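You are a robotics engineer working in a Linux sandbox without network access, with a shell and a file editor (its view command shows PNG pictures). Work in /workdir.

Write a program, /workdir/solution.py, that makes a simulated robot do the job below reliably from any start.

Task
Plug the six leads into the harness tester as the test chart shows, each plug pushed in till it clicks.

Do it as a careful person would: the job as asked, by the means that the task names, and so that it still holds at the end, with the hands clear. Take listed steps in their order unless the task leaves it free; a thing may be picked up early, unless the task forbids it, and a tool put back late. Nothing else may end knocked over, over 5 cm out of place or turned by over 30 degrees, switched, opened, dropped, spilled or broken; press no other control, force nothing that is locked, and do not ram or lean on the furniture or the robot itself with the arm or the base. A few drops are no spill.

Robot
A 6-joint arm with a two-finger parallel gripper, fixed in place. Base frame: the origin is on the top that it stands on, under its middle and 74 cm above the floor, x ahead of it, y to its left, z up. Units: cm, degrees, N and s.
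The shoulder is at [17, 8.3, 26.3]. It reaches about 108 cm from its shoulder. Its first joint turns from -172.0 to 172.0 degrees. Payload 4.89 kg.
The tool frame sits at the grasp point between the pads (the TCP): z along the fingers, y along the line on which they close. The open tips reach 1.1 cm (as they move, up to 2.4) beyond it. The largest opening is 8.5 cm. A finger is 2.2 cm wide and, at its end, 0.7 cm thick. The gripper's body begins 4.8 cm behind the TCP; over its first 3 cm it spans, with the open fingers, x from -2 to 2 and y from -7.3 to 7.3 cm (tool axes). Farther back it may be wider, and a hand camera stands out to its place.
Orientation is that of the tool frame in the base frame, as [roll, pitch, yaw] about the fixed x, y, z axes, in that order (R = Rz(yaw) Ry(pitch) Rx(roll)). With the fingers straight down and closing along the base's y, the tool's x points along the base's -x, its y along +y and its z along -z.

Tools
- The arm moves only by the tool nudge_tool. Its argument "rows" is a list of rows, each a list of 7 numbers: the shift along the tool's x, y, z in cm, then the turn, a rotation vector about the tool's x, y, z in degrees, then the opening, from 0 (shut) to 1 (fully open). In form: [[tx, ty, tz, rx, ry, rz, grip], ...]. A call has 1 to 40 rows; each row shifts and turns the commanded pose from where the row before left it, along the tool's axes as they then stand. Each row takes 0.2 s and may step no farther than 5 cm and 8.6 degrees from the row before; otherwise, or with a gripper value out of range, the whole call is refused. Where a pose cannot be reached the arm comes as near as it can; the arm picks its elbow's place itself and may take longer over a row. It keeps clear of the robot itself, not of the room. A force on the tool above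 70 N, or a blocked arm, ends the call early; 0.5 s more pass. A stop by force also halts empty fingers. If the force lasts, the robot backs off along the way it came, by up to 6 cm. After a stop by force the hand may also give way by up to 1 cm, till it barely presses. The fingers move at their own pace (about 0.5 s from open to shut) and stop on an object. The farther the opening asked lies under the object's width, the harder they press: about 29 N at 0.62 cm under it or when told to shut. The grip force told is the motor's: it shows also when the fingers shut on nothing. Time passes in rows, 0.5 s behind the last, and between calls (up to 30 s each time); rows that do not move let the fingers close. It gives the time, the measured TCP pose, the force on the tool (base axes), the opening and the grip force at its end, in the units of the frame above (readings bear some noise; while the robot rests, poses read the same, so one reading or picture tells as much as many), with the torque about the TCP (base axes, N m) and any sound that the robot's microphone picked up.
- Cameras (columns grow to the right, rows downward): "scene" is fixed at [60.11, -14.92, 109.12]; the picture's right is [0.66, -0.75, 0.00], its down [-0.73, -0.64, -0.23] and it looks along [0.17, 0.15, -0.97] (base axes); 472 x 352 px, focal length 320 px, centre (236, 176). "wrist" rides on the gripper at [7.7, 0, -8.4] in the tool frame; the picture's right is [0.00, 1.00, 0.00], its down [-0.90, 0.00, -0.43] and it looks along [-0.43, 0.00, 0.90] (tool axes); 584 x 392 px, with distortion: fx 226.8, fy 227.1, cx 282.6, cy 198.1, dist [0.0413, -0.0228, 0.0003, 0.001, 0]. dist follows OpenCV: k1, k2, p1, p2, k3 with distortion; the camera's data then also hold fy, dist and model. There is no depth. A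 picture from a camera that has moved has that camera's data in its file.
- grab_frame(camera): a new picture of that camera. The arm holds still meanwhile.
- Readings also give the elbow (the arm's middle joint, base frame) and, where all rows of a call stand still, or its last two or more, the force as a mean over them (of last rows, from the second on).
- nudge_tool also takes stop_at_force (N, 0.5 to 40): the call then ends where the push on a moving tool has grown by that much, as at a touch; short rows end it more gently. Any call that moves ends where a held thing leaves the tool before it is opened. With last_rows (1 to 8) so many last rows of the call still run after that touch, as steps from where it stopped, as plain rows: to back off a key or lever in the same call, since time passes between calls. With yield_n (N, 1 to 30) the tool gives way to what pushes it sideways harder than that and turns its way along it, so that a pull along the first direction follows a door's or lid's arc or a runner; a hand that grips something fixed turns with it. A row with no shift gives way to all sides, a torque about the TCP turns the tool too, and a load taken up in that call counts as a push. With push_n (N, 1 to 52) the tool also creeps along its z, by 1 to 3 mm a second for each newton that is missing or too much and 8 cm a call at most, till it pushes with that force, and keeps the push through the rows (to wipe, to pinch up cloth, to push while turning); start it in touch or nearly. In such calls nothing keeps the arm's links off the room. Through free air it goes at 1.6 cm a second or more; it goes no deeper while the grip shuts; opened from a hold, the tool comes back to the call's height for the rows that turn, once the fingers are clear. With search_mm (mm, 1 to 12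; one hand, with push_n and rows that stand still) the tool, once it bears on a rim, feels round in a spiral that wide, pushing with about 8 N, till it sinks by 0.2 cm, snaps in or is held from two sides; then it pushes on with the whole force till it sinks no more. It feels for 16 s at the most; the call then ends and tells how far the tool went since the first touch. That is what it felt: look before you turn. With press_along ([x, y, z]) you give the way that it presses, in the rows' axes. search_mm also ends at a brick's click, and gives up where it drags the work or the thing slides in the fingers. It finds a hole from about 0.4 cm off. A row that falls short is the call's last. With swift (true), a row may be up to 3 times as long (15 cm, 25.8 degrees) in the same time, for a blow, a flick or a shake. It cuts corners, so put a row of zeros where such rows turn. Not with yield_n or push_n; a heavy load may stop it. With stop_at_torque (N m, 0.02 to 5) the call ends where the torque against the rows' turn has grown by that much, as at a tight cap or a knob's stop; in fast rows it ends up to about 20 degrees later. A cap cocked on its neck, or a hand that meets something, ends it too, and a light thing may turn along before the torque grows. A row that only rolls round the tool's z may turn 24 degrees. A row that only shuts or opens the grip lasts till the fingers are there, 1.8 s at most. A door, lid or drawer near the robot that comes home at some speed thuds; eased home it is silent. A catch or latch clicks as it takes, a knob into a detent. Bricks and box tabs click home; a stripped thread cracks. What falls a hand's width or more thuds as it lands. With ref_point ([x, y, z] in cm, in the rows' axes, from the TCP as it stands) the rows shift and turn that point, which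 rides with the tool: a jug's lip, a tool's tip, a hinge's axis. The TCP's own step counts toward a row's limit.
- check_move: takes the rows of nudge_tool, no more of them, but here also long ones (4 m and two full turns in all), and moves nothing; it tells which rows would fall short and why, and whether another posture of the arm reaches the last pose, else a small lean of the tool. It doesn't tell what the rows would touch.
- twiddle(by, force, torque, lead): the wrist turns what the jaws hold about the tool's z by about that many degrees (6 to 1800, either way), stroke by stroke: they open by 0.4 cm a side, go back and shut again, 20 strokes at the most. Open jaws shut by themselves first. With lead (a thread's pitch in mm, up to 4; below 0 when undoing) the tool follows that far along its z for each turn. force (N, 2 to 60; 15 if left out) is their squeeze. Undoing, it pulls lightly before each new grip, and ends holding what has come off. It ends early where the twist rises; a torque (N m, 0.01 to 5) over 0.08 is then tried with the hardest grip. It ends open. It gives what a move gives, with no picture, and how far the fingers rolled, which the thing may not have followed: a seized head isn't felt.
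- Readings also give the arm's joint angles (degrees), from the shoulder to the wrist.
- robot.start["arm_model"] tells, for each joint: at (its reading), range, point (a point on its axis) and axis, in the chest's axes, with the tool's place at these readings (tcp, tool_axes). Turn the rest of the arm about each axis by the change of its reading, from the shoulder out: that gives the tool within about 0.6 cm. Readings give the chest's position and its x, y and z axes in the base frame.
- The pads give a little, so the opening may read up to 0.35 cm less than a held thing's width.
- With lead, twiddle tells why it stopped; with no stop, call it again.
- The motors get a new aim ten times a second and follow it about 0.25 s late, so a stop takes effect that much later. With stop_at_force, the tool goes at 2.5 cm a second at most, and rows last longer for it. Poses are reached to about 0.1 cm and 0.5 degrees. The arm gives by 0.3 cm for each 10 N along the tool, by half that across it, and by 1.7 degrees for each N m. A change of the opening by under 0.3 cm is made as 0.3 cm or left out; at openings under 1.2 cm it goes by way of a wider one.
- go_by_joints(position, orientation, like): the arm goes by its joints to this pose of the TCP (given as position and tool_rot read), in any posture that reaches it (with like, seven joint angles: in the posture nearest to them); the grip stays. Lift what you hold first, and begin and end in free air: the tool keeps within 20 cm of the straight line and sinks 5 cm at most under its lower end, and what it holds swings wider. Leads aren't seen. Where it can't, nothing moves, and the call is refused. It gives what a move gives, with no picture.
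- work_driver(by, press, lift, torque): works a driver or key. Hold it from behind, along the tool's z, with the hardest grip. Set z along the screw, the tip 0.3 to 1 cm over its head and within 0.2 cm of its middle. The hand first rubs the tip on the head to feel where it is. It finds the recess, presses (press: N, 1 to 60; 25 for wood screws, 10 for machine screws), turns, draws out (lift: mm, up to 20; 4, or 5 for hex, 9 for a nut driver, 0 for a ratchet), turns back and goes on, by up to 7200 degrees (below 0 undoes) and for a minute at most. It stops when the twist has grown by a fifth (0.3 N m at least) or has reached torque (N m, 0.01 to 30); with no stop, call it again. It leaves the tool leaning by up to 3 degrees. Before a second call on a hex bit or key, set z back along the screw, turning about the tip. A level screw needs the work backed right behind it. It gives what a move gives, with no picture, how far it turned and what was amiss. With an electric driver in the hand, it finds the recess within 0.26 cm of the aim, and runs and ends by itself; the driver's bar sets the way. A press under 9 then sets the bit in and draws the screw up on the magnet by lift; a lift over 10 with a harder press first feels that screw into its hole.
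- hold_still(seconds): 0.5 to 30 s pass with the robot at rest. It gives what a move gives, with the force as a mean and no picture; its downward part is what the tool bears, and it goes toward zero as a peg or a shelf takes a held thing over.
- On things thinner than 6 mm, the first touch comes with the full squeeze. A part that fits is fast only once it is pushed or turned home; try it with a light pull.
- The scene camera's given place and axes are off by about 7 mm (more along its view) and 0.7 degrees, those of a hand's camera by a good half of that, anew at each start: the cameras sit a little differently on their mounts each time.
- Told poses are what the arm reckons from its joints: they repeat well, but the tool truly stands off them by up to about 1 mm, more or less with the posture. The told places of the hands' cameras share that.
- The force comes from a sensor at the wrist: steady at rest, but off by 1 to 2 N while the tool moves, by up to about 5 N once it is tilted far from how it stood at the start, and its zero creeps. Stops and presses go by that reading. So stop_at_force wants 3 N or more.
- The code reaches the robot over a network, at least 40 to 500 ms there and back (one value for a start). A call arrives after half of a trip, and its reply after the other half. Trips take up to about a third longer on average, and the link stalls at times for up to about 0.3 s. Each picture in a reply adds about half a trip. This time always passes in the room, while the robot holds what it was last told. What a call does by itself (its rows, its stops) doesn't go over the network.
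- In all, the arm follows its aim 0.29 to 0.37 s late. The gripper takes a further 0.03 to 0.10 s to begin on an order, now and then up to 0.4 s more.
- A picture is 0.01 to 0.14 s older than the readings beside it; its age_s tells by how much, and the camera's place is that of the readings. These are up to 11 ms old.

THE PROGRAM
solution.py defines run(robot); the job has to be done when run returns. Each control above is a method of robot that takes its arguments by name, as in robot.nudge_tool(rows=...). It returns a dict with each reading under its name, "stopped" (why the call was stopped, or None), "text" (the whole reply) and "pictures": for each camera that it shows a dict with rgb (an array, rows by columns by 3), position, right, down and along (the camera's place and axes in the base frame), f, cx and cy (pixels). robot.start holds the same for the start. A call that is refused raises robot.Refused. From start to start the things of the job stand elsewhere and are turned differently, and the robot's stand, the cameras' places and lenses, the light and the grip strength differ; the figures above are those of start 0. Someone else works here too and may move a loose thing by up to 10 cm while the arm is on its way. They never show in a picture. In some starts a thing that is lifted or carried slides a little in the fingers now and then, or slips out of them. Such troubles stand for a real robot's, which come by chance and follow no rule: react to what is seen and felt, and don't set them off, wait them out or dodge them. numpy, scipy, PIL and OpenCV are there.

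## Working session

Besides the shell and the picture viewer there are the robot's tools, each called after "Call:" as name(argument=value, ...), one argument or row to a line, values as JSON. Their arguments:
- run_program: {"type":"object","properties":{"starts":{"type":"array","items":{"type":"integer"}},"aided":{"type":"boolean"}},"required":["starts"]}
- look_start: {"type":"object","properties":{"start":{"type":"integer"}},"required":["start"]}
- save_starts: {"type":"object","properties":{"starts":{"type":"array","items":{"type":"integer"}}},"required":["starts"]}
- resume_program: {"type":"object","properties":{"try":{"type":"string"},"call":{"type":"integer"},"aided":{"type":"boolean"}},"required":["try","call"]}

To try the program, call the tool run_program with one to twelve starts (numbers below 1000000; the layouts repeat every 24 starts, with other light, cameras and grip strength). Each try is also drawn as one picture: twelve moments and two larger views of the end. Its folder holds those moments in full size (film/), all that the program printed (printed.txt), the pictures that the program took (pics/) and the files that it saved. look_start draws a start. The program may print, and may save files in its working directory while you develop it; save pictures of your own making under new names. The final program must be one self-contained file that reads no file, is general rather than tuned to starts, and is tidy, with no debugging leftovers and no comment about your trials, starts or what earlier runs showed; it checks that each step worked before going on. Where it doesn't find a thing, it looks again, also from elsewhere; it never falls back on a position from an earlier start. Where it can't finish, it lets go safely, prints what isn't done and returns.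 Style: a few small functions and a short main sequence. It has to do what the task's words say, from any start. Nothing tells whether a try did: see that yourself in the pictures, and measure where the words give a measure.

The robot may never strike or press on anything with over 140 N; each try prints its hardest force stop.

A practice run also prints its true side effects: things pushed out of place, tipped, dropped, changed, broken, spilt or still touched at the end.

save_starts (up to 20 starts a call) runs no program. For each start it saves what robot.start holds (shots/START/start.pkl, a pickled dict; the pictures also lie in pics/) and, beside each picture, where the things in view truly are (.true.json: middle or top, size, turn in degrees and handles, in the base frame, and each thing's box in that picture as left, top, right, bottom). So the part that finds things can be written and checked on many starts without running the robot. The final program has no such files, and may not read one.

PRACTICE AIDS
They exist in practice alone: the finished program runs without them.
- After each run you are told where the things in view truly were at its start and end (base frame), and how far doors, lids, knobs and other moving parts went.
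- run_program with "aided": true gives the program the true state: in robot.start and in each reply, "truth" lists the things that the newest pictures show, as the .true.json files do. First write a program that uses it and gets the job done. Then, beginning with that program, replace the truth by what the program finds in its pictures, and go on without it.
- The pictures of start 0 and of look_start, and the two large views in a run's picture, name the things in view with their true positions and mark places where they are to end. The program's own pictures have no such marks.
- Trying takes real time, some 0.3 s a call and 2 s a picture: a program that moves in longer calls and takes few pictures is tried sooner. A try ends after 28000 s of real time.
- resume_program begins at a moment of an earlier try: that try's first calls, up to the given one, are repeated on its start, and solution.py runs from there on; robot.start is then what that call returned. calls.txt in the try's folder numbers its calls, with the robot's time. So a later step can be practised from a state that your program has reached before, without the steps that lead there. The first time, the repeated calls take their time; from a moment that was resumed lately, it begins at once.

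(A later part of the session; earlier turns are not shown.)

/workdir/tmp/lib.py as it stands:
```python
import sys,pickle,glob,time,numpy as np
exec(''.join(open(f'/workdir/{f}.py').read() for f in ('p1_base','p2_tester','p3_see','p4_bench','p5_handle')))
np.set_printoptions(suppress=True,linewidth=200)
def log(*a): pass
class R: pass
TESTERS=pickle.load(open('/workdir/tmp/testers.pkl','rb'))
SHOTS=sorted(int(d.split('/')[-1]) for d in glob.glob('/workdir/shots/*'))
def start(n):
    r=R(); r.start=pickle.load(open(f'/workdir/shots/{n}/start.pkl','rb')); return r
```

```bash
cd /workdir && cp solution.py old/final_v2.py && sed -n 1,420p solution.py
```

```text
"""Plug six leads into the harness tester as its test chart shows.

Lengths are in cm, angles in degrees. Work is planned in the tester's frame: its origin is on the
bench under the middle of the socket face, x runs from A1 to B6, y into the tester and z up.
"""
import contextlib
import functools
import itertools
import re
from dataclasses import dataclass, replace

import cv2
import numpy as np
from scipy.ndimage import gaussian_filter1d, map_coordinates
from scipy.optimize import least_squares
from scipy.spatial.transform import Rotation

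CHART = {"red": ("A1", "B2"), "blue": ("A2", "B1"), "yellow": ("A3", "B4"),
         "white": ("A4", "B5"), "orange": ("A5", "B6"), "black": ("A6", "B3")}
COLOUR_OF = {name: colour for colour, names in CHART.items() for name in names}

# The tester: its case, the two blue panels on its face and the sockets.
CASE_HALF, CASE_DEPTH, CASE_TOP = 28.0, 9.0, 10.3
PANEL_X, PANEL_Z = (1.3, 26.7), (2.46, 9.26)
SOCKET_FIRST, SOCKET_PITCH, SOCKET_Z = 3.5, 4.2, 4.65
BENCH_FRONT, BENCH_HALF = -32.0, 50.0

# A plug, from its middle: y points to the nose.
BODY = np.array(list(itertools.product((-0.96, 0.96), (-1.2, 1.4), (-0.8, 0.8))))
NOSE = np.array(list(itertools.product((-0.7, 0.7), (1.4, 2.25), (-0.5, 0.5))))
BOOT = np.array([(x * r, y, z * r) for y, r in ((-1.2, 0.4), (-2.6, 0.25)) for x in (-1, 1) for z in (-1, 1)])
NOSE_TIP = np.array([0.0, 2.25, 0.0])
PLUG_WIDTH, LYING_Z, SEATED_Y, CABLE_Z, CABLE_LENGTH = 1.9, 0.8, -1.42, 0.25, 39.0
CELL = 0.15

# The arm and its hand.
UPPER_ARM, FOREARM, SIDE_STEP, WRIST_STEP, HAND_LENGTH = 42.5, 39.2, 13.4, 10.0, 24.2
BASE_ROOM, FOREARM_ROOM = 16.5, 10.0
FULL_OPEN, TIP, PAD_HALF = 8.5, 2.4, 1.1
CAMERA = np.array([7.7, 0.0, -8.4])
UP = np.array([0.0, 0.0, 1.0])

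# Getting about: heights clear of all leads, a pose that every other is reached from, and places to look from.
SAFE_Z, APPROACH, CARRY_Z, HANG_Z = 8.5, 6.5, 8.0, 37.0
HUB = (np.array([0.0, -20.0, 14.0]), np.array([0.0, 0.0, 25.0]))
SURVEY = [(0, -19, 28), (-23, -19, 28), (23, -19, 28), (12, -27, 28), (-12, -27, 28), (-36, -10, 28), (36, -10, 28),
          (-12, -8, 22), (12, -8, 22)]

# The tilts of the hand, its (skew, roll) and the (front, lift) of its fingertips with which a plug may be held.
TILTS = (22, 32, 10, 40, 47)
TWISTS = ((0, 0), (-14, 0), (14, 0), (0, -18), (0, 18), (0, -32), (0, 32))
HOLDS = ((0.85, 0.2), (0.85, 0.5), (0.3, 0.2), (0.3, 0.5))

# The (tilt, front, opening) with which a plug may be taken by its front or by its nose alone.
FRONT_HOLDS = ((0, 2.0, 2.7), (22, 2.0, 2.7), (40, 2.0, 2.7), (0, 2.8, 2.6), (22, 2.8, 2.6), (0, 3.7, 2.1), (12, 3.7, 2.1))

# The opening with which the fingers fill a lead's bend, their tilt, and how far to the front its plugs may be drawn.
HOOK_OPENING, HOOK_TILT, PARKING_Y = 3.4, -12, -24.0

# Offsets (x, z, roll) at which a plug is aimed till it enters, and how far a seated plug may seem to stand out.
AIMS = [(0, 0, 0), (0, 0.27, 0), (0, -0.25, 0), (0, 0, -4), (0, 0, 4), (-0.16, 0, 0), (0.16, 0, 0),
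        (0, 0.55, 0), (0, -0.5, 0), (0, 0, -8), (0, 0, 8)]
FLUSH = 0.22

# How often, and for how many seconds in all, what is left undone is tried again.
ROUNDS, PATIENCE = 4, 4200.0


class Trouble(Exception):
    """A step did not work."""


# ---------------------------------------------------------------- geometry

def turn(axes, angles):
    return Rotation.from_euler(axes, angles, degrees=True).as_matrix()


def corners(box):
    return np.array(list(itertools.product(*box)))


def cost_of(option):
    return option[0]


def wrap(angle):
    return (angle + 180.0) % 360.0 - 180.0


FINGERS_DOWN = np.array([[0.0, 1.0, 0.0], [1.0, 0.0, 0.0], [0.0, 0.0, -1.0]])


def hand_axes(angles):
    """Tool axes for (heading, roll, tilt); at zero the fingers hang down, camera toward the tester."""
    return turn("ZYX", angles) @ FINGERS_DOWN


def hand_angles(axes, near):
    """The angles for some tool axes, the heading counted within half a turn of a given one."""
    heading, roll, tilt = Rotation.from_matrix(axes @ FINGERS_DOWN.T).as_euler("ZYX", degrees=True)
    return np.array([near + wrap(heading - near), roll, tilt])


def in_steps(path, step, swing):
    """A path of (place, angles) poses, filled in so that no pose lies more than a step and a swing from the next."""
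    poses = [np.array(path[0], float)]
    for goal in path[1:]:
        shift, change = goal - poses[-1]
        count = max(np.linalg.norm(shift) / step, abs(change).sum() / swing, 1)
        poses += list(np.linspace(poses[-1], goal, int(np.ceil(count)) + 1)[1:])
    return poses


def socket_place(name):
    number = int(name[1])
    side, steps = (-1, 6 - number) if name[0] == "A" else (1, number - 1)
    return np.array([side * (SOCKET_FIRST + SOCKET_PITCH * steps), 0.0, SOCKET_Z])


@dataclass
class View:
    """A picture with its camera's place and axes (right, down, along) in some frame."""
    picture: dict
    place: np.ndarray
    axes: np.ndarray

    @classmethod
    def of(cls, picture, tester=(0, 0, 0), mount=(0,) * 6):
        """The view in the frame of a tester at (x, y, yaw), with the camera mount's error taken out."""
        axes = np.column_stack([picture["right"], picture["down"], picture["along"]])
        place = picture["position"] + axes @ mount[:3] - [tester[0], tester[1], 0]
        back = turn("z", -tester[2])
        return cls(picture, back @ place, back @ axes @ Rotation.from_rotvec(mount[3:], degrees=True).as_matrix())

    def pixels(self, points):
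        pic = self.picture
        local = (points - self.place) @ self.axes
        x, y = np.moveaxis(local[..., :2] / np.maximum(local[..., 2:], 1e-3), -1, 0).clip(-3, 3)
        k1, k2, p1, p2, _ = pic.get("dist", np.zeros(5))
        r2 = np.minimum(x * x + y * y, 2.8)
        gain = 1 + k1 * r2 + k2 * r2 * r2
        return np.stack([pic["f"] * (x * gain + 2 * p1 * x * y + p2 * (r2 + 2 * x * x)) + pic["cx"],
                         pic.get("fy", pic["f"]) * (y * gain + p1 * (r2 + 2 * y * y) + 2 * p2 * x * y) + pic["cy"]], -1)

    def sees(self, points, border=6):
        pixels = self.pixels(points)
        size = np.array(self.picture["rgb"].shape[1::-1])
        return ((pixels > border) & (pixels < size - border)).all(-1)

    def flatten(self, image, xs, ys, z):
        """The image as it falls on the level plane at height z."""
        x, y = np.meshgrid(xs, ys)
        pixels = self.pixels(np.stack([x, y, np.full_like(x, z)], -1)).astype(np.float32)
        return cv2.remap(image, pixels[..., 0], pixels[..., 1], cv2.INTER_LINEAR)


# ---------------------------------------------------------------- the arm

class Arm:
    """Moves and pictures in the tester's frame."""

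    def __init__(self, robot):
        self.robot = robot
        self.reply = robot.start
        self.tester = np.zeros(3)
        self.mount = np.zeros(6)
        self.mount_sides = []
        self.white = np.full(3, 180.0)
        self.hand = None
        self.opening = FULL_OPEN
        self.sounds = []
        self.shoulder = np.add(robot.start["chest position"], robot.start["arm_model"]["point"][0])

    def pose(self):
        back, joints = turn("z", -self.tester[2]), self.reply["joint angles"]
        place = back @ (np.array(self.reply["position"]) - [*self.tester[:2], 0])
        return place, hand_angles(back @ turn("xyz", self.reply["tool_rot"]), joints[0] + 90 - joints[-1] - self.tester[2])

    def from_shoulder(self, points):
        """Points of the tester's frame as offsets from the shoulder, in the base's axes."""
        return points @ turn("z", self.tester[2]).T + [*self.tester[:2], 0] - self.shoulder

    def in_reach(self, place, angles, margin=0.25):
        """Whether the arm takes this pose in its working posture: not stretched or folded too far, and clear of the tester."""
        axes = turn("z", self.tester[2]) @ hand_axes(angles)
        wrist = self.from_shoulder(place) - HAND_LENGTH * axes[:, 2]
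        radius = np.hypot(*wrist[:2])
        if radius < 2 * SIDE_STEP:
            return False
        swing = np.arctan2(wrist[1], wrist[0]) - np.arcsin(SIDE_STEP / radius)
        side = np.array([-np.sin(swing), np.cos(swing), 0.0])
        link = np.cross(axes[:, 2], side)
        link /= np.linalg.norm(link)
        forearm_end = wrist - SIDE_STEP * side - WRIST_STEP * link
        housing = (forearm_end - 3 * side + self.shoulder - [*self.tester[:2], 0]) @ turn("z", self.tester[2])
        if np.linalg.norm(housing - housing.clip([-CASE_HALF, 0, 0], [CASE_HALF, 25, CASE_TOP])) < FOREARM_ROOM:
            return False
        span = np.linalg.norm(forearm_end)
        last_joint = np.degrees(np.arctan2(link @ axes[:, 1], -link @ axes[:, 0]))
        unwound = np.degrees(swing) + 90 - self.tester[2] - angles[0]
        return 17.5 < span < UPPER_ARM + FOREARM - margin and abs(unwound + wrap(last_joint - unwound)) < 171

    def rows(self, poses):
        """Rows that lead from each pose to the next."""
        rows = []
        for (start, start_angles), (end, end_angles) in zip(poses, poses[1:]):
            back = hand_axes(start_angles).T
            spin = Rotation.from_matrix(back @ hand_axes(end_angles)).as_rotvec(degrees=True)
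            rows.append([*(back @ (end - start)).tolist(), *spin.tolist(), self.opening / FULL_OPEN])
        return rows

    def call(self, control, **arguments):
        """Use one of the robot's controls, and note the clicks of plugs going in and coming out."""
        try:
            reply = getattr(self.robot, control)(**arguments)
        except self.robot.Refused as refusal:
            raise Trouble(f"a call was refused: {refusal}") from refusal
        self.sounds += re.findall("snap|pop", " ".join(re.findall("heard:.*", reply["text"])))
        return reply

    def can_follow(self, path):
        rows = self.rows(in_steps([self.pose(), *path], 8.0, 16.0))
        return "would fall short" not in self.call("check_move", rows=rows[:40])["text"]

    def move(self, *path, step=4.0, force=None):
        """Follow a path. With a force limit, say whether it got to the end; else it has to get there."""
        poses = in_steps([self.pose(), *path], step, 7.0)
        limit = {"stop_at_force": force} if force else {}
        for first in range(0, len(poses) - 1, 40):
            stretch = poses[first:first + 41]
            self.reply = self.call("nudge_tool", rows=self.rows(stretch), **limit)
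            off, askew = np.subtract(self.pose(), stretch[-1])
            arrived = np.linalg.norm(off) < 0.8 and abs(wrap(askew)).max() < 3
            if not force and not arrived:
                raise Trouble("the arm did not get to a pose")
            if self.reply["stopped"] or not arrived:
                return False
        return True

    def shift(self, offset, **options):
        place, angles = self.pose()
        return self.move((place + offset, angles), **options)

    def grip(self, opening):
        self.opening = opening
        self.reply = self.call("nudge_tool", rows=[[0, 0, 0, 0, 0, 0, opening / FULL_OPEN]])
        return self.reply["grip_width"]

    def picture(self, camera="wrist"):
        return self.call("grab_frame", camera=camera)["pictures"][camera]

    def look(self):
        return View.of(self.picture(), self.tester, self.mount)

    def centre_camera(self, aside):
        """What is midway between the fingers seems so far to the right: the camera is off by that, and so is the tester."""
        self.mount_sides.append(self.mount[0] - aside)
        change = np.median(self.mount_sides) - self.mount[0]
        self.mount[0] += change
        self.tester[:2] += change * turn("z", self.tester[2])[:2, 0]


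# ---------------------------------------------------------------- finding the tester

def tester_clues(picture, xs, ys):
    """Maps of where a picture shows the pale case top, the green bench and the blue panels, each at its height."""
    view, rgb = View.of(picture), picture["rgb"].astype(np.float32) + 8
    red, green, blue = np.moveaxis(rgb, -1, 0)
    pale = np.float32((rgb.min(2) > 0.72 * rgb.max(2)) & (green > 90))
    greens = np.float32((green > 1.35 * red) & (green > 1.05 * blue))
    panel = np.float32((blue > 1.25 * red) & (blue > 0.97 * green))
    layers = ((pale - greens - panel, CASE_TOP), (greens - pale, 0.0), (greens * (blue > 0.62 * green), 0.0),
              (panel, 4.0), (panel, 6.0))
    return np.array([view.flatten(image, xs, ys, z) for image, z in layers])


def spot_tester(pictures, middle, span, step, yaws):
    """The best (score, pose) about some middle for a case top over panels, with the bench before them."""
    xs, ys = np.array(middle)[:2, None] + np.arange(-span, span + 1, step)
    top, floor, mat, low, high = sum(tester_clues(picture, xs, ys) for picture in pictures)
    parts = ((top, 1.0, (0, CASE_HALF), (0, CASE_DEPTH)), (top, -0.3, (CASE_HALF + 1, CASE_HALF + 5), (0, CASE_DEPTH)),
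             (floor, 0.5, (0, CASE_HALF), (-8, -1)), (mat, 1.5, (0, 42), (-29, -1)),
             (low + high, 0.7, PANEL_X, (-0.6 * step, 0.6 * step)))
    grid = np.stack(np.meshgrid(*[np.arange(-52.0, 53.0, step)] * 2), -1)
    best = (-np.inf, None)
    for yaw in yaws:
        x, y = np.moveaxis(grid @ turn("z", yaw)[:2, :2], -1, 0)
        score = 0
        for image, weight, (x0, x1), (y0, y1) in parts:
            kernel = np.float32((abs(x) >= x0) & (abs(x) <= x1) & (y >= y0) & (y <= y1))
            score = score + weight * cv2.filter2D(image, -1, kernel / kernel.sum(), borderType=cv2.BORDER_CONSTANT)
        row, column = np.unravel_index(score.argmax(), score.shape)
        if score[row, column] > best[0]:
            best = (score[row, column], np.array([xs[column], ys[row], wrap(yaw)]))
    return best


def search_tester(pictures, near=None):
    """The score and the rough pose of the tester in the base frame, from all of some pictures."""
    if near is None:
        near = spot_tester(pictures, (0, 0), 140.0, 2.0, np.arange(-180.0, 180.0, 6.0))[1]
    return spot_tester(pictures, near, 56.0, 1.0, near[2] + np.arange(-8.0, 8.5))


def panel_outline():
    """Points on the outlines of the blue panels, and their outward normals."""
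    marks = []
    for side in (-1, 1):
        for x in np.linspace(PANEL_X[0] + 0.8, PANEL_X[1] - 0.8, 24):
            marks += [(side * x, 0, PANEL_Z[0], 0, 0, -1), (side * x, 0, PANEL_Z[1], 0, 0, 1)]
        for z in np.linspace(PANEL_Z[0] + 0.7, PANEL_Z[1] - 0.7, 10):
            marks += [(side * PANEL_X[0], 0, z, -side, 0, 0), (side * PANEL_X[1], 0, z, side, 0, 0)]
    return np.hsplit(np.array(marks, float), 2)


def panel_edges(view, reach):
    """Where the outline truly lies in a view: its points, their pixels and the edges' normals."""
    points, outward = panel_outline()
    pixels = view.pixels(points)
    normals = (view.pixels(points + 0.05 * np.cross(outward, [0, 1, 0])) - pixels)[:, ::-1] * [1, -1]
    normals /= np.linalg.norm(normals, axis=1, keepdims=True) + 1e-9
    scale = (normals * (view.pixels(points + 0.05 * outward) - pixels)).sum(1) / 0.05
    normals *= np.sign(scale)[:, None]
    steps = np.arange(-reach, reach + 0.01, 0.1)
    line = pixels[:, None] + steps[:, None] * normals[:, None]
    red = cv2.GaussianBlur(view.picture["rgb"][..., 0].astype(np.float32), (0, 0), 0.7 if reach < 5 else 1.5)
    rise = np.gradient(map_coordinates(red, [line[..., 1], line[..., 0]], order=3, mode="nearest"), 0.1, axis=1)
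    good = (rise.max(1) > 8) & (abs(scale) > 2.5) & view.sees(points, 8)
    return points[good], (pixels + steps[rise.argmax(1), None] * normals)[good], normals[good]


def fit_tester(arm, pictures):
    """Fit the tester's pose and the camera mount's error to the panel outlines; gives the share that fits."""
    guess = np.r_[arm.tester, arm.mount]
    for reach in (12, 8, 4, 2):
        edges = [panel_edges(View.of(p, guess[:3], guess[3:]), reach) for p in pictures]

        def misses(x):
            off = [((View.of(p, x[:3], x[3:]).pixels(points) - pixels) * normals).sum(1)
                   for p, (points, pixels, normals) in zip(pictures, edges)]
            return np.concatenate(off + [0.3 * x[3:]] * 25)

        fit = least_squares(misses, guess, loss="cauchy", f_scale=reach / 4)
        guess = fit.x
    arm.tester, arm.mount = guess[:3], guess[3:]
    off = fit.fun[:-6 * 25]
    return (abs(off) < 1).sum() / max(len(off), 60 * len(pictures))


def rough_tester(arm):
    """Look for the tester with both cameras; while it shows poorly, look on from higher up, turning the hand."""
    pictures = list(arm.robot.start["pictures"].values())
    place, angles = arm.pose()
    for swing in (0, -75, 75):
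        if search_tester(pictures)[0] > 5:
            break
        arm.move(([*place[:2], 48.0], arm.pose()[1]), ([*place[:2], 48.0], angles + [swing, 0, 0]))
        pictures.append(arm.picture())
    return search_tester(pictures)[1]


def calibrate(arm):
    """Measure the tester and the camera's mount from several views of the socket face."""
    arm.tester = rough_tester(arm)
    place, angles = arm.pose()
    arm.move(([np.clip(place[0], -15, 10), min(place[1], -18), place[2]], angles), ([0, -24, 22], (0, 0, 50)))
    pictures = [arm.picture()]
    arm.tester = search_tester(pictures, arm.tester)[1]
    if fit_tester(arm, pictures) < 0.5:
        raise Trouble("the tester's face was not recognised")
    top = np.array([[x, 2.0, CASE_TOP] for x in range(-24, 25)])
    columns, rows = View.of(pictures[0], arm.tester, arm.mount).pixels(top).round().astype(int).T
    arm.white = np.median(pictures[0]["rgb"][rows, columns], axis=0)
    for pose in (([-12, -13, 9], (-30, 0, 55)), ([-16, -12, 8], (0, 0, 25)), ([-2, -12, 8], (35, 0, 35)),
                 ([2, -13, 8], (0, 0, 65)), ([8, -12, 8], (-35, 0, 35)), ([18, -12, 8], (0, 0, 25))):
        if arm.in_reach(*pose) and arm.can_follow([pose]):
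            arm.move(pose)
            pictures.append(arm.picture())
            share = fit_tester(arm, pictures)
    if len(pictures) < 4 or share < 0.7:
        raise Trouble("the tester could not be measured")
    arm.hand = own_hand(pictures, arm.white)
    arm.move(HUB)


# ---------------------------------------------------------------- finding plugs

@dataclass
class Plug:
    """A plug's middle and its (heading, roll, pitch); at zero it lies flat, nose toward the tester."""
    colour: str
    place: np.ndarray
    angles: np.ndarray
    match: float = 0.0

    @property
    def axes(self):
        return turn("ZYX", self.angles)

    def points(self, local):
        return self.place + np.asarray(local) @ self.axes.T


def colour_masks(rgb, white):
    """Which pixels show the bench, a plug's pale nose, and each lead's colour."""
    rgb = cv2.GaussianBlur(np.float32(rgb * 200.0 / white), (0, 0), 0.6)
    hue, strength, value = np.moveaxis(cv2.cvtColor(rgb, cv2.COLOR_RGB2HSV), -1, 0)
    green = rgb[..., 1] - rgb[..., 0]
    teal = (hue > 120) & (hue < 192)
    green /= max(np.median(np.append(green[teal & (green > 25)], 55.0)), 35.0)
    vivid = (strength > 0.42) & (value > 28)
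    return {"bench": teal & (green > 0.4) & (strength > 0.27),
            "nose": (strength < 0.27) & (value > 100),
            "white": (strength < 0.25) & (value > 68),
            "black": (green <= 0.4) & (value < 100) & (strength * value < 30) & (green > -0.25),
            "red": vivid & ((hue > 330) | (hue < 15)), "orange": vivid & (hue >= 15) & (hue < 37),
            "yellow": vivid & (hue >= 37) & (hue < 85), "blue": vivid & (hue > 198) & (hue < 250) & (strength * value > 30)}
```

Call:
run_program(
  starts=[1020,1021,1022,1023,1024,1025,1026,1027,1028,1029,1030,1031],
)

```text
start 1020: the program ran to its end; ended at 884 s after 436 calls; force stops 0; side effects: none; picture: runs/066_start1020/film.png
truly, at the start (base frame, cm): red lead middle [80.0, 2.0, 0.8]; red plug middle [79.3, 15.0, 0.8], turned -4.0 degrees; red plug middle [85.6, 12.5, 0.8], turned -12.0 degrees; blue lead middle [42.7, -1.7, 0.3]; blue plug middle [42.1, 10.6, 0.8], turned -10.0 degrees; blue plug middle [47.6, 9.7, 0.8], turned -10.0 degrees; yellow lead middle [101.4, 5.4, 0.3]; yellow plug middle [105.7, 17.1, 0.8], turned -33.0 degrees; yellow plug middle [110.4, 14.0, 0.8], turned -33.0 degrees; white lead middle [58.8, 3.2, 0.3]; white plug middle [57.3, 15.5, 0.8], turned -6.0 degrees; white plug middle [62.9, 14.9, 0.8], turned -6.0 degrees; orange lead middle [75.8, -5.7, 0.3]; orange plug middle [70.9, 5.6, 0.8], turned 11.0 degrees; orange plug middle [76.3, 6.7, 0.8], turned 8.0 degrees; black lead middle [87.4, -6.2, 0.3]
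truly, at the end (base frame, cm): red lead middle [67.3, 10.1, 2.8]; red plug middle [51.5, 18.1, 4.6], turned 0.0 degrees; red plug middle [83.7, 18.1, 4.6], turned 0.0 degrees; blue lead middle [67.8, 7.7, 2.5]; blue plug middle [55.7, 18.1, 4.6], turned 0.0 degrees; blue plug middle [79.5, 18.1, 4.6], turned 0.0 degrees; yellow lead middle [76.0, 9.6, 3.4]; yellow plug middle [59.9, 18.1, 4.6], turned 0.0 degrees; yellow plug middle [92.1, 18.1, 4.6], turned 0.0 degrees; white lead middle [80.2, 9.8, 3.2]; white plug middle [64.1, 18.1, 4.6], turned 0.0 degrees; white plug middle [96.3, 18.1, 4.6], turned 0.0 degrees; orange lead middle [84.4, 10.1, 2.3]; orange plug middle [68.3, 18.1, 4.6], turned 0.0 degrees; orange plug middle [100.5, 18.1, 4.6], turned 0.0 degrees; black lead middle [80.1, 6.7, 2.1]
Plugging in the red lead.
Plugging in the orange lead.
Plugging in the black lead.
Plugging in the white lead.
Plugging in the blue lead.
Plugging in the yellow lead.
All twelve plugs have clicked in and sit as the chart shows.

start 1021: the program ran to its end; ended at 1057 s after 445 calls; force stops 0; side effects: none; picture: runs/066_start1021/film.png
truly, at the start (base frame, cm): red lead middle [82.9, -3.8, 0.4]; red plug middle [78.4, 7.8, 0.8], turned 9.0 degrees; red plug middle [84.2, 8.6, 0.8], turned 6.0 degrees; blue lead middle [50.9, -7.7, 0.3]; blue plug middle [45.9, 3.7, 0.8], turned 10.0 degrees; blue plug middle [51.4, 4.7, 0.8], turned 10.0 degrees; yellow lead middle [100.5, -2.5, 0.3]; yellow plug middle [102.5, 9.8, 0.8], turned -22.0 degrees; yellow plug middle [107.7, 7.7, 0.8], turned -22.0 degrees; white lead middle [61.8, 4.7, 0.3]; white plug middle [56.2, 15.9, 0.8], turned 14.0 degrees; white plug middle [61.6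, 17.1, 0.8], turned 14.0 degrees; orange lead middle [79.8, 2.4, 0.3]; orange plug middle [72.8, 12.5, 0.8], turned 21.0 degrees; orange plug middle [77.9, 14.8, 0.8], turned 22.0 degrees; black lead middle [85.7, 3.2, 0.5]
truly, at the end (base frame, cm): red lead middle [67.7, 10.1, 2.4]; red plug middle [51.5, 18.1, 4.6], turned 0.0 degrees; red plug middle [83.7, 18.1, 4.6], turned 0.0 degrees; blue lead middle [67.7, 7.7, 2.4]; blue plug middle [55.7, 18.1, 4.6], turned 0.0 degrees; blue plug middle [79.5, 18.1, 4.6], turned 0.0 degrees; yellow lead middle [76.0, 9.7, 3.3]; yellow plug middle [59.9, 18.1, 4.6], turned 0.0 degrees; yellow plug middle [92.1, 18.1, 4.6], turned 0.0 degrees; white lead middle [80.2, 9.9, 3.1]; white plug middle [64.1, 18.1, 4.6], turned 0.0 degrees; white plug middle [96.3, 18.1, 4.6], turned 0.0 degrees; orange lead middle [84.4, 9.7, 3.0]; orange plug middle [68.3, 18.1, 4.6], turned 0.0 degrees; orange plug middle [100.5, 18.1, 4.6], turned 0.0 degrees; black lead middle [79.4, 7.0, 1.9]
Plugging in the orange lead.
Plugging in the red lead.
Plugging in the black lead.
Plugging in the white lead.
Plugging in the blue lead.
Plugging in the yellow lead.
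All twelve plugs have clicked in and sit as the chart shows.

start 1022: the program ran to its end; ended at 800 s after 400 calls; force stops 0; side effects: none; picture: runs/066_start1022/film.png
truly, at the start (base frame, cm): red lead middle [29.4, 55.7, 0.3]; red plug middle [17.6, 51.9, 0.8], turned 94.0 degrees; red plug middle [17.1, 57.5, 0.8], turned 94.0 degrees; blue lead middle [43.1, 19.8, 0.2]; blue plug middle [31.5, 15.3, 0.8], turned 98.0 degrees; blue plug middle [30.7, 20.9, 0.8], turned 98.0 degrees; yellow lead middle [32.0, 77.9, 0.3]; yellow plug middle [19.6, 76.9, 0.8], turned 82.0 degrees; yellow plug middle [20.4, 82.4, 0.8], turned 82.0 degrees; white lead middle [39.1, 32.2, 0.3]; white plug middle [27.6, 27.6, 0.8], turned 99.0 degrees; white plug middle [26.8, 33.1, 0.8], turned 99.0 degrees; orange lead middle [25.1, 37.1, 0.3]; orange plug middle [13.1, 33.6, 0.8], turned 93.0 degrees; orange plug middle [12.9, 39.2, 0.8], turned 93.0 degrees; black lead middle [25.3, 64.8, 0.3]
truly, at the end (base frame, cm): red lead middle [19.9, 37.6, 2.5]; red plug middle [11.9, 21.5, 4.6], turned 91.0 degrees; red plug middle [11.9, 53.7, 4.7], turned 90.0 degrees; blue lead middle [22.2, 37.7, 2.7]; blue plug middle [11.9, 25.7, 4.6], turned 90.0 degrees; blue plug middle [11.9, 49.5, 4.6], turned 90.0 degrees; yellow lead middle [20.4, 46.0, 3.8]; yellow plug middle [11.9, 29.9, 4.6], turned 91.0 degrees; yellow plug middle [11.9, 62.1, 4.6], turned 90.0 degrees; white lead middle [18.7, 50.4, 3.9]; white plug middle [11.9, 34.1, 4.6], turned 91.0 degrees; white plug middle [11.9, 66.3, 4.6], turned 90.0 degrees; orange lead middle [19.1, 53.8, 3.5]; orange plug middle [11.9, 38.3, 4.6], turned 90.0 degrees; orange plug middle [11.9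, 70.5, 4.6], turned 90.0 degrees; black lead middle [23.2, 50.3, 2.0]
Plugging in the red lead.
Plugging in the black lead.
Plugging in the orange lead.
Plugging in the white lead.
Plugging in the blue lead.
Plugging in the yellow lead.
All twelve plugs have clicked in and sit as the chart shows.

start 1023: the program ran to its end; ended at 1129 s after 524 calls; force stops 0; side effects: none; picture: runs/066_start1023/film.png
truly, at the start (base frame, cm): red lead middle [85.0, 1.0, 0.3]; red plug middle [80.5, 12.6, 0.8], turned 8.0 degrees; red plug middle [86.0, 13.4, 0.8], turned 8.0 degrees; blue lead middle [36.8, -1.7, 0.3]; blue plug middle [40.1, 10.2, 0.8], turned -29.0 degrees; blue plug middle [45.0, 7.5, 0.8], turned -29.0 degrees; yellow lead middle [105.4, 1.5, 0.4]; yellow plug middle [104.9, 13.9, 0.9], turned -8.0 degrees; yellow plug middle [110.3, 12.9, 0.8], turned -11.0 degrees; white lead middle [52.7, 0.7, 0.3]; white plug middle [52.8, 13.1, 0.8], turned -13.0 degrees; white plug middle [58.2, 11.8, 0.8], turned -13.0 degrees; orange lead middle [67.0, 1.7, 0.3]; orange plug middle [65.5, 14.0, 0.8], turned -6.0 degrees; orange plug middle [71.1, 13.4, 0.8], turned -6.0 degrees; black lead middle [100.9, 3.5, 0.5]
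truly, at the end (base frame, cm): red lead middle [67.6, 10.0, 2.4]; red plug middle [51.5, 18.1, 4.6], turned 0.0 degrees; red plug middle [83.7, 18.1, 4.6], turned 0.0 degrees; blue lead middle [67.7, 7.7, 2.5]; blue plug middle [55.7, 18.1, 4.6], turned 0.0 degrees; blue plug middle [79.5, 18.1, 4.6], turned 0.0 degrees; yellow lead middle [75.9, 9.9, 3.1]; yellow plug middle [92.1, 18.1, 4.6], turned 180.0 degrees; yellow plug middle [59.9, 18.1, 4.6], turned -180.0 degrees; white lead middle [80.2, 9.7, 3.3]; white plug middle [64.1, 18.1, 4.6], turned 0.0 degrees; white plug middle [96.3, 18.1, 4.6], turned 0.0 degrees; orange lead middle [84.4, 9.7, 3.2]; orange plug middle [68.3, 18.1, 4.6], turned 0.0 degrees; orange plug middle [100.5, 18.1, 4.6], turned 0.0 degrees; black lead middle [80.2, 6.7, 2.1]
Plugging in the red lead.
Plugging in the black lead.
Plugging in the yellow lead.
Plugging in the orange lead.
Plugging in the white lead.
Plugging in the blue lead.
All twelve plugs have clicked in and sit as the chart shows.

start 1024: the program ran to its end; ended at 1036 s after 444 calls; force stops 0; side effects: none; picture: runs/066_start1024/film.png
truly, at the start (base frame, cm): red lead middle [88.7, 2.4, 0.3]; red plug middle [79.4, 10.7, 0.8], turned 35.0 degrees; red plug middle [84.0, 13.9, 0.8], turned 35.0 degrees; blue lead middle [36.8, -1.6, 0.3]; blue plug middle [41.0, 10.1, 0.8], turned -33.0 degrees; blue plug middle [45.7, 7.1, 0.8], turned -33.0 degrees; yellow lead middle [105.6, -2.9, 0.3]; yellow plug middle [102.8, 9.2, 0.8], turned 0.0 degrees; yellow plug middle [108.4, 9.2, 0.8], turned 0.0 degrees; white lead middle [54.0, 4.5, 0.3]; white plug middle [56.5, 16.6, 0.8], turned -25.0 degrees; white plug middle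 [61.6, 14.3, 0.8], turned -25.0 degrees; orange lead middle [70.1, -2.1, 0.3]; orange plug middle [66.6, 9.8, 0.8], turned 3.0 degrees; orange plug middle [72.2, 10.1, 0.8], turned 3.0 degrees; black lead middle [99.2, 3.7, 0.3]
truly, at the end (base frame, cm): red lead middle [67.6, 10.0, 2.5]; red plug middle [51.5, 18.1, 4.6], turned 0.0 degrees; red plug middle [83.7, 18.1, 4.6], turned 0.0 degrees; blue lead middle [67.7, 7.7, 2.5]; blue plug middle [55.7, 18.1, 4.6], turned 0.0 degrees; blue plug middle [79.5, 18.1, 4.6], turned 0.0 degrees; yellow lead middle [76.0, 9.7, 3.1]; yellow plug middle [59.9, 18.1, 4.6], turned 0.0 degrees; yellow plug middle [92.1, 18.1, 4.6], turned 0.0 degrees; white lead middle [80.2, 9.7, 3.3]; white plug middle [64.1, 18.1, 4.6], turned 0.0 degrees; white plug middle [96.3, 18.1, 4.6], turned 0.0 degrees; orange lead middle [84.4, 9.8, 3.0]; orange plug middle [68.3, 18.1, 4.6], turned 0.0 degrees; orange plug middle [100.5, 18.1, 4.6], turned 0.0 degrees; black lead middle [78.9, 7.0, 2.0]
Plugging in the red lead.
Plugging in the black lead.
Plugging in the orange lead.
Plugging in the yellow lead.
Plugging in the white lead.
Plugging in the blue lead.
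All twelve plugs have clicked in and sit as the chart shows.

start 1025: the program ran to its end; ended at 1950 s after 854 calls; force stops 0; side effects: none; picture: runs/066_start1025/film.png
truly, at the start (base frame, cm): red lead middle [86.1, 0.7, 0.3]; red plug middle [78.3, 9.7, 0.8], turned 35.0 degrees; red plug middle [82.9, 13.0, 0.8], turned 36.0 degrees; blue lead middle [43.4, 2.9, 0.3]; blue plug middle [39.7, 14.7, 0.8], turned 4.0 degrees; blue plug middle [45.3, 15.1, 0.8], turned 4.0 degrees; yellow lead middle [102.2, -14.0, 0.0]; yellow plug middle [101.2, -2.3, 0.9], turned -14.0 degrees; yellow plug middle [106.0, -1.8, 0.8], turned -4.0 degrees; white lead middle [62.1, -4.4, 0.3]; white plug middle [57.4, 7.1, 0.8], turned 9.0 degrees; white plug middle [62.9, 7.9, 0.8], turned 9.0 degrees; orange lead middle [71.0, 3.7, 0.3]; orange plug middle [65.7, 15.0, 0.8], turned 12.0 degrees; orange plug middle [71.2, 16.2, 0.8], turned 12.0 degrees; black lead middle [95.2, -5.1, 0.5]
truly, at the end (base frame, cm): red lead middle [68.0, 10.4, 2.5]; red plug middle [51.5, 18.1, 4.6], turned 1.0 degrees; red plug middle [83.7, 18.1, 4.7], turned 0.0 degrees; blue lead middle [67.6, 7.8, 2.4]; blue plug middle [55.7, 18.1, 4.6], turned 0.0 degrees; blue plug middle [79.5, 18.1, 4.6], turned 0.0 degrees; yellow lead middle [75.9, 10.0, 2.3]; yellow plug middle [60.0, 18.1, 4.6], turned 2.0 degrees; yellow plug middle [92.1, 18.1, 4.6], turned 0.0 degrees; white lead middle [80.2, 9.9, 2.9]; white plug middle [64.1, 18.1, 4.6], turned 0.0 degrees; white plug middle [96.3, 18.1, 4.6], turned 0.0 degrees; orange lead middle [84.4, 9.9, 2.7]; orange plug middle [68.3, 18.1, 4.6], turned 0.0 degrees; orange plug middle [100.5, 18.1, 4.6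], turned 0.0 degrees; black lead middle [79.9, 9.0, 1.9]
Plugging in the red lead.
Plugging in the yellow lead.
Plugging in the black lead.
A step failed at 758 s: the fingers came down on something.
A step failed at 844 s: the black plug is not between the fingers.
A step failed at 930 s: the black plug is not between the fingers.
A step failed at 989 s: the black plug is not between the fingers.
Plugging in the red lead.
A step failed at 1350 s: the red plug is not in its place between the fingers.
Plugging in the orange lead.
Plugging in the white lead.
Plugging in the blue lead.
All twelve plugs have clicked in and sit as the chart shows.

start 1026: the program ran to its end; ended at 987 s after 443 calls; force stops 0; side effects: none; picture: runs/066_start1026/film.png
truly, at the start (base frame, cm): red lead middle [86.2, 1.7, 0.6]; blue lead middle [32.0, 11.5, 0.3]; blue plug middle [35.8, 23.2, 0.8], turned -31.0 degrees; blue plug middle [40.6, 20.3, 0.8], turned -31.0 degrees; yellow lead middle [101.7, -1.3, 0.3]; yellow plug middle [103.1, 11.0, 0.8], turned -19.0 degrees; yellow plug middle [108.4, 9.2, 0.8], turned -19.0 degrees; white lead middle [46.2, 4.7, 0.3]; white plug middle [50.8, 16.3, 0.8], turned -35.0 degrees; white plug middle [55.4, 13.1, 0.8], turned -35.0 degrees; orange lead middle [72.8, 4.7, 0.3]; black lead middle [86.4, -11.7, 0.2]; test chart middle [71.3, 43.5, 18.5], turned -1.0 degrees
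truly, at the end (base frame, cm): red lead middle [67.6, 9.8, 2.4]; red plug middle [51.5, 18.1, 4.6], turned 0.0 degrees; red plug middle [83.7, 18.1, 4.6], turned 0.0 degrees; blue lead middle [67.7, 7.7, 2.5]; blue plug middle [55.7, 18.1, 4.6], turned 0.0 degrees; blue plug middle [79.5, 18.1, 4.6], turned 0.0 degrees; yellow lead middle [76.0, 9.7, 3.1]; yellow plug middle [59.9, 18.1, 4.6], turned 0.0 degrees; yellow plug middle [92.1, 18.1, 4.6], turned 0.0 degrees; white lead middle [80.2, 9.7, 3.2]; white plug middle [64.1, 18.1, 4.6], turned 0.0 degrees; white plug middle [96.3, 18.1, 4.6], turned 0.0 degrees; orange lead middle [84.4, 9.8, 3.1]; orange plug middle [68.3, 18.1, 4.6], turned 0.0 degrees; orange plug middle [100.5, 18.1, 4.6], turned 0.0 degrees; black lead middle [80.1, 6.8, 2.0]
Plugging in the red lead.
Plugging in the black lead.
Plugging in the orange lead.
Plugging in the yellow lead.
Plugging in the white lead.
Plugging in the blue lead.
All twelve plugs have clicked in and sit as the chart shows.

start 1027: the program ran to its end; ended at 1151 s after 528 calls; force stops 0; side effects: none; picture: runs/066_start1027/film.png
truly, at the start (base frame, cm): red lead middle [30.4, 59.6, 0.3]; blue lead middle [41.7, 16.7, 0.4]; blue plug middle [29.4, 17.7, 0.8], turned 72.0 degrees; blue plug middle [31.0, 23.1, 0.9], turned 72.0 degrees; yellow lead middle [34.8, 88.1, 0.3]; yellow plug middle [24.4, 81.4, 0.8], turned 110.0 degrees; yellow plug middle [22.5, 86.7, 0.8], turned 110.0 degrees; white lead middle [29.9, 23.0, 0.3]; white plug middle [17.6, 21.7, 0.8], turned 83.0 degrees; white plug middle [18.3, 27.2, 0.8], turned 83.0 degrees; orange lead middle [40.0, 47.7, 0.3]; orange plug middle [27.9, 45.1, 0.8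], turned 89.0 degrees; orange plug middle [28.0, 50.7, 0.8], turned 89.0 degrees; black lead middle [34.0, 67.7, 0.3]; black plug middle [21.7, 66.2, 0.8], turned 84.0 degrees; black plug middle [22.3, 71.8, 0.8], turned 84.0 degrees
truly, at the end (base frame, cm): red lead middle [24.2, 42.6, 3.1]; red plug middle [16.9, 58.7, 4.6], turned 90.0 degrees; red plug middle [16.9, 26.5, 4.6], turned 90.0 degrees; blue lead middle [27.2, 41.8, 2.1]; blue plug middle [16.9, 30.7, 4.6], turned 90.0 degrees; blue plug middle [16.9, 54.5, 4.6], turned 89.0 degrees; yellow lead middle [25.4, 51.0, 3.6]; yellow plug middle [16.9, 34.9, 4.7], turned 90.0 degrees; yellow plug middle [16.9, 67.1, 4.6], turned 90.0 degrees; white lead middle [25.0, 55.1, 2.5]; white plug middle [16.9, 39.1, 4.6], turned 90.0 degrees; white plug middle [16.9, 71.3, 4.6], turned 90.0 degrees; orange lead middle [25.0, 59.4, 2.4]; orange plug middle [16.9, 43.3, 4.7], turned 90.0 degrees; orange plug middle [16.9, 75.5, 4.6], turned 90.0 degrees; black lead middle [28.4, 55.0, 2.4]
Plugging in the orange lead.
Plugging in the white lead.
Plugging in the blue lead.
Plugging in the red lead.
A step failed at 632 s: the plug did not enter A1.
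Plugging in the black lead.
Plugging in the yellow lead.
All twelve plugs have clicked in and sit as the chart shows.

start 1028: the program ran to its end; ended at 977 s after 401 calls; force stops 0; side effects: none; picture: runs/066_start1028/film.png
truly, at the start (base frame, cm): red lead middle [77.0, -2.2, 0.3]; red plug middle [77.7, 10.2, 0.8], turned -16.0 degrees; red plug middle [83.0, 8.7, 0.8], turned -16.0 degrees; blue lead middle [37.8, 9.3, 0.3]; blue plug middle [37.5, 21.7, 0.8], turned -12.0 degrees; blue plug middle [43.0, 20.6, 0.8], turned -12.0 degrees; yellow lead middle [101.8, -6.4, 0.3]; yellow plug middle [104.3, 5.8, 0.8], turned -25.0 degrees; yellow plug middle [109.4, 3.4, 0.8], turned -25.0 degrees; white lead middle [59.4, -6.9, 0.4]; white plug middle [53.5, 4.9, 0.8], turned 17.0 degrees; white plug middle [60.5, 4.8, 0.8], turned 13.0 degrees; orange lead middle [65.3, 4.6, 0.3]; orange plug middle [62.9, 16.4, 0.8], turned -3.0 degrees; orange plug middle [68.6, 16.9, 0.8], turned -3.0 degrees; black lead middle [91.2, -5.7, 0.3]
truly, at the end (base frame, cm): red lead middle [67.6, 10.0, 2.6]; red plug middle [51.5, 18.1, 4.6], turned 0.0 degrees; red plug middle [83.7, 18.1, 4.7], turned 0.0 degrees; blue lead middle [67.7, 7.7, 2.5]; blue plug middle [55.7, 18.1, 4.6], turned 0.0 degrees; blue plug middle [79.5, 18.1, 4.6], turned 0.0 degrees; yellow lead middle [76.0, 9.6, 3.4]; yellow plug middle [59.9, 18.1, 4.6], turned 0.0 degrees; yellow plug middle [92.1, 18.1, 4.6], turned 0.0 degrees; white lead middle [80.2, 9.7, 3.2]; white plug middle [64.1, 18.1, 4.6], turned 0.0 degrees; white plug middle [96.3, 18.1, 4.6], turned 0.0 degrees; orange lead middle [84.4, 9.7, 3.1]; orange plug middle [68.3, 18.1,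 4.6], turned 0.0 degrees; orange plug middle [100.5, 18.1, 4.6], turned 0.0 degrees; black lead middle [80.2, 6.7, 2.1]
Plugging in the red lead.
Plugging in the black lead.
Plugging in the orange lead.
Plugging in the white lead.
Plugging in the blue lead.
Plugging in the yellow lead.
All twelve plugs have clicked in and sit as the chart shows.

start 1029: the program ran to its end; ended at 978 s after 494 calls; force stops 0; side effects: none; picture: runs/066_start1029/film.png
truly, at the start (base frame, cm): red lead middle [34.8, 58.7, 0.3]; red plug middle [23.0, 55.1, 0.8], turned 94.0 degrees; red plug middle [22.6, 60.7, 0.8], turned 94.0 degrees; blue lead middle [46.5, 20.2, 0.3]; blue plug middle [34.4, 17.9, 0.8], turned 88.0 degrees; blue plug middle [34.6, 23.5, 0.8], turned 88.0 degrees; yellow lead middle [32.1, 84.1, 0.6]; yellow plug middle [19.7, 85.3, 0.8], turned 70.0 degrees; yellow plug middle [21.6, 90.6, 0.8], turned 72.0 degrees; white lead middle [33.8, 27.7, 0.3]; white plug middle [21.2, 26.5, 0.8], turned 78.0 degrees; white plug middle [22.4, 32.0, 0.8], turned 78.0 degrees; orange lead middle [32.5, 45.5, 0.3]; orange plug middle [20.4, 42.6, 0.8], turned 91.0 degrees; orange plug middle [20.4, 48.2, 0.8], turned 91.0 degrees; black lead middle [32.4, 80.0, 0.3]
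truly, at the end (base frame, cm): red lead middle [25.0, 42.6, 2.3]; red plug middle [16.9, 26.5, 4.6], turned 90.0 degrees; red plug middle [16.9, 58.7, 4.6], turned 90.0 degrees; blue lead middle [27.3, 42.7, 2.5]; blue plug middle [16.9, 30.7, 4.6], turned 90.0 degrees; blue plug middle [16.9, 54.5, 4.6], turned 90.0 degrees; yellow lead middle [25.1, 51.3, 2.4]; yellow plug middle [16.9, 34.9, 4.6], turned 90.0 degrees; yellow plug middle [16.9, 67.1, 4.7], turned 90.0 degrees; white lead middle [25.2, 55.3, 3.3]; white plug middle [16.9, 39.1, 4.6], turned 90.0 degrees; white plug middle [16.9, 71.3, 4.6], turned 90.0 degrees; orange lead middle [25.3, 59.4, 3.2]; orange plug middle [16.9, 43.3, 4.6], turned 90.0 degrees; orange plug middle [16.9, 75.5, 4.6], turned 90.0 degrees; black lead middle [28.3, 55.2, 2.1]
Plugging in the red lead.
Plugging in the yellow lead.
A step failed at 360 s: the yellow plug is not between the fingers.
Plugging in the black lead.
Plugging in the orange lead.
Plugging in the white lead.
Plugging in the blue lead.
All twelve plugs have clicked in and sit as the chart shows.

start 1030: the program ran to its end; ended at 1004 s after 457 calls; force stops 0; side effects: none; picture: runs/066_start1030/film.png
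truly, at the start (base frame, cm): red lead middle [52.9, -9.2, 0.3]; red plug middle [43.2, -16.9, 0.8], turned 115.0 degrees; red plug middle [40.8, -11.8, 0.8], turned 115.0 degrees; blue lead middle [85.4, -36.4, 0.3]; blue plug middle [77.9, -46.2, 0.8], turned 129.0 degrees; blue plug middle [74.3, -41.8, 0.8], turned 129.0 degrees; yellow lead middle [48.3, 21.0, 0.0]; yellow plug middle [43.3, 9.8, 0.8], turned 142.0 degrees; yellow plug middle [38.7, 13.2, 0.8], turned 143.0 degrees; white lead middle [74.8, -10.9, 0.3]; white plug middle [71.6, -22.8, 0.8], turned 152.0 degrees; white plug middle [66.7, -20.2, 0.8], turned 152.0 degrees; orange lead middle [64.9, -15.8, 0.3]; orange plug middle [60.0, -27.6, 0.8], turned 137.0 degrees; orange plug middle [55.9, -23.8, 0.8], turned 137.0 degrees; black lead middle [42.6, 9.4, 0.3]
truly, at the end (base frame, cm): red lead middle [58.2, -23.0, 2.5]; red plug middle [63.9, -40.0, 4.6], turned 135.0 degrees; red plug middle [41.2, -17.3, 4.7], turned 135.0 degrees; blue lead middle [59.8, -21.2, 2.6]; blue plug middle [60.9, -37.1, 4.6], turned 135.0 degrees; blue plug middle [44.1, -20.2, 4.6], turned 135.0 degrees; yellow lead middle [52.4, -16.9, 2.7]; yellow plug middle [58.0, -34.1, 4.6], turned 135.0 degrees; yellow plug middle [35.2, -11.3, 4.7], turned 135.0 degrees; white lead middle [49.5, -13.8, 3.4]; white plug middle [55.0, -31.1, 4.6], turned 135.0 degrees; white plug middle [32.2, -8.4, 4.6], turned 135.0 degrees; orange lead middle [46.5, -10.7, 3.3]; orange plug middle [52.0, -28.2, 4.6], turned 135.0 degrees; orange plug middle [29.3, -5.4, 4.6], turned 135.0 degrees; black lead middle [51.7, -11.7, 2.2]
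Plugging in the red lead.
Plugging in the yellow lead.
A step failed at 338 s: the yellow plug is not in its place between the fingers.
Plugging in the black lead.
Plugging in the orange lead.
Plugging in the white lead.
Plugging in the blue lead.
All twelve plugs have clicked in and sit as the chart shows.

start 1031: the program ran to its end; ended at 979 s after 436 calls; force stops 0; side effects: none; picture: runs/066_start1031/film.png
truly, at the start (base frame, cm): red lead middle [78.7, 1.8, 0.3]; red plug middle [79.9, 14.1, 0.8], turned -19.0 degrees; red plug middle [85.2, 12.3, 0.8], turned -19.0 degrees; blue lead middle [42.0, -10.7, 0.3]; blue plug middle [45.3, 1.3, 0.8], turned -28.0 degrees; blue plug middle [50.2, -1.4, 0.8], turned -28.0 degrees; yellow lead middle [105.0, 1.1, 0.3]; yellow plug middle [101.9, 13.1, 0.8], turned 1.0 degrees; yellow plug middle [107.5, 13.3, 0.8], turned 1.0 degrees; white lead middle [59.1, -0.7, 0.3]; white plug middle [51.2, 9.1, 0.8], turned 28.0 degrees; white plug middle [56.4, 11.2, 0.8], turned 23.0 degrees; orange lead middle [69.7, -5.7, 0.3]; orange plug middle [69.9, 6.4, 0.8], turned -14.0 degrees; orange plug middle [74.7, 5.8, 0.8], turned -15.0 degrees; black lead middle [95.1, -4.9, 0.3]
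truly, at the end (base frame, cm): red lead middle [67.6, 10.0, 2.6]; red plug middle [51.5, 18.1, 4.6], turned 0.0 degrees; red plug middle [83.7, 18.1, 4.7], turned 0.0 degrees; blue lead middle [67.8, 7.7, 2.5]; blue plug middle [55.7, 18.1, 4.6], turned 0.0 degrees; blue plug middle [79.5, 18.1, 4.6], turned 0.0 degrees; yellow lead middle [76.0, 9.7, 3.1]; yellow plug middle [59.9, 18.1, 4.6], turned 0.0 degrees; yellow plug middle [92.1, 18.1, 4.6], turned 0.0 degrees; white lead middle [80.2, 9.7, 3.3]; white plug middle [64.1, 18.1, 4.6], turned 0.0 degrees; white plug middle [96.3, 18.1, 4.6], turned 0.0 degrees; orange lead middle [84.4, 9.7, 3.2]; orange plug middle [68.3, 18.1, 4.6], turned 0.0 degrees; orange plug middle [100.5, 18.1, 4.6], turned 0.0 degrees; black lead middle [80.2, 6.8, 2.1]
Plugging in the red lead.
Plugging in the black lead.
Plugging in the yellow lead.
Plugging in the orange lead.
Plugging in the white lead.
Plugging in the blue lead.
All twelve plugs have clicked in and sit as the chart shows.
```

```bash
cd /workdir && ls runs/066_start1025 runs/066_start1025/film | head -40; python -c "
from PIL import Image
im=Image.open('runs/066_start1025/film.png'); print(im.size)"; cat tmp/flat2.py | head -40
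```

```text
runs/066_start1025:
calls.txt
film
film.png
pics
printed.txt
solution.py

runs/066_start1025/film:
00_0s.png
01_59s.png
02_108s.png
03_193s.png
04_325s.png
05_457s.png
06_699s.png
07_911s.png
08_1128s.png
09_1392s.png
10_1631s.png
11_1950s.png
(1280, 1000)
# flattened montage from pics/: RUN call call ... (last call of a group of N pictures)  ; list: RUN list
exec(open('/workdir/tmp/lib.py').read())
import json,glob
run=sys.argv[1]; d='/workdir/runs/'+run
k=int(run.split('start')[1])%24
TESTER=np.array([76,19.52,0.])
if k in (8,22,14,19,21):
    TESTER=pickle.load(open(sorted(f for f in glob.glob('/workdir/runs/05*/calib.pkl') if int(f.split('start')[1].split('/')[0])%24==k)[-1],'rb'))[0]
T={int(l.split()[0]):float(l.split()[1]) for l in open(d+'/calls.txt') if l[0].isdigit()}
def view(n):
    j=json.load(open(f'{d}/pics/{n:03d}_wrist.json')); j['rgb']=cv2.imread(f'{d}/pics/{n:03d}_wrist.png')[...,::-1].copy()
    for a in ('position','right','down','along'): j[a]=np.array(j[a])
    return View.of(j,TESTER)
N=sorted(int(f.split('/')[-1].split('_')[0]) for f in glob.glob(d+'/pics/*_wrist.json'))
if sys.argv[2]=='list':
    out=[]
    for i,n in enumerate(N[4:],4):
        if N[i-4]==n-8:
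            P=[json.load(open(f'{d}/pics/{m:03d}_wrist.json'))['position'][2] for m in N[i-4:i+1]]
            if all(abs(z-28)<0.6 for z in P): out.append(f'{n}@{T[n]:.0f}')
    print(' '.join(out)); sys.exit()
hand=pickle.load(open('/workdir/runs/059_start597/calib.pkl','rb'))[3]
ims=[]
for a in sys.argv[2:]:
    n,c=(list(map(int,a.split('x')))+[5])[:2]; i=max(i for i,m in enumerate(N) if m<=n)
    V=[view(m) for m in N[i-c+1:i+1]]
    xs,ys=np.arange(-42,42,0.13),np.arange(0,-38,-0.13)
    X,Y=np.meshgrid(xs,ys)
    w=np.array([v.flatten(np.float32(~hand),xs,ys,0.3)/np.hypot(np.hypot(X-v.place[0],Y-v.place[1]),20) for v in V]).argmax(0)
    rgb=np.choose(w[...,None],[v.flatten(v.picture['rgb'],xs,ys,0.3) for v in V]).copy()
    cv2.putText(rgb,f'{N[i]} t{T[N[i]]:.0f}',(5,25),0,.7,(255,0,255),2); ims.append(rgb)
while len(ims)%3: ims.append(ims[0]*0)
cv2.imwrite('/workdir/tmp/a.png',np.vstack([np.hstack(ims[i:i+3]) for i in range(0,len(ims),3)])[...,::-1])
```

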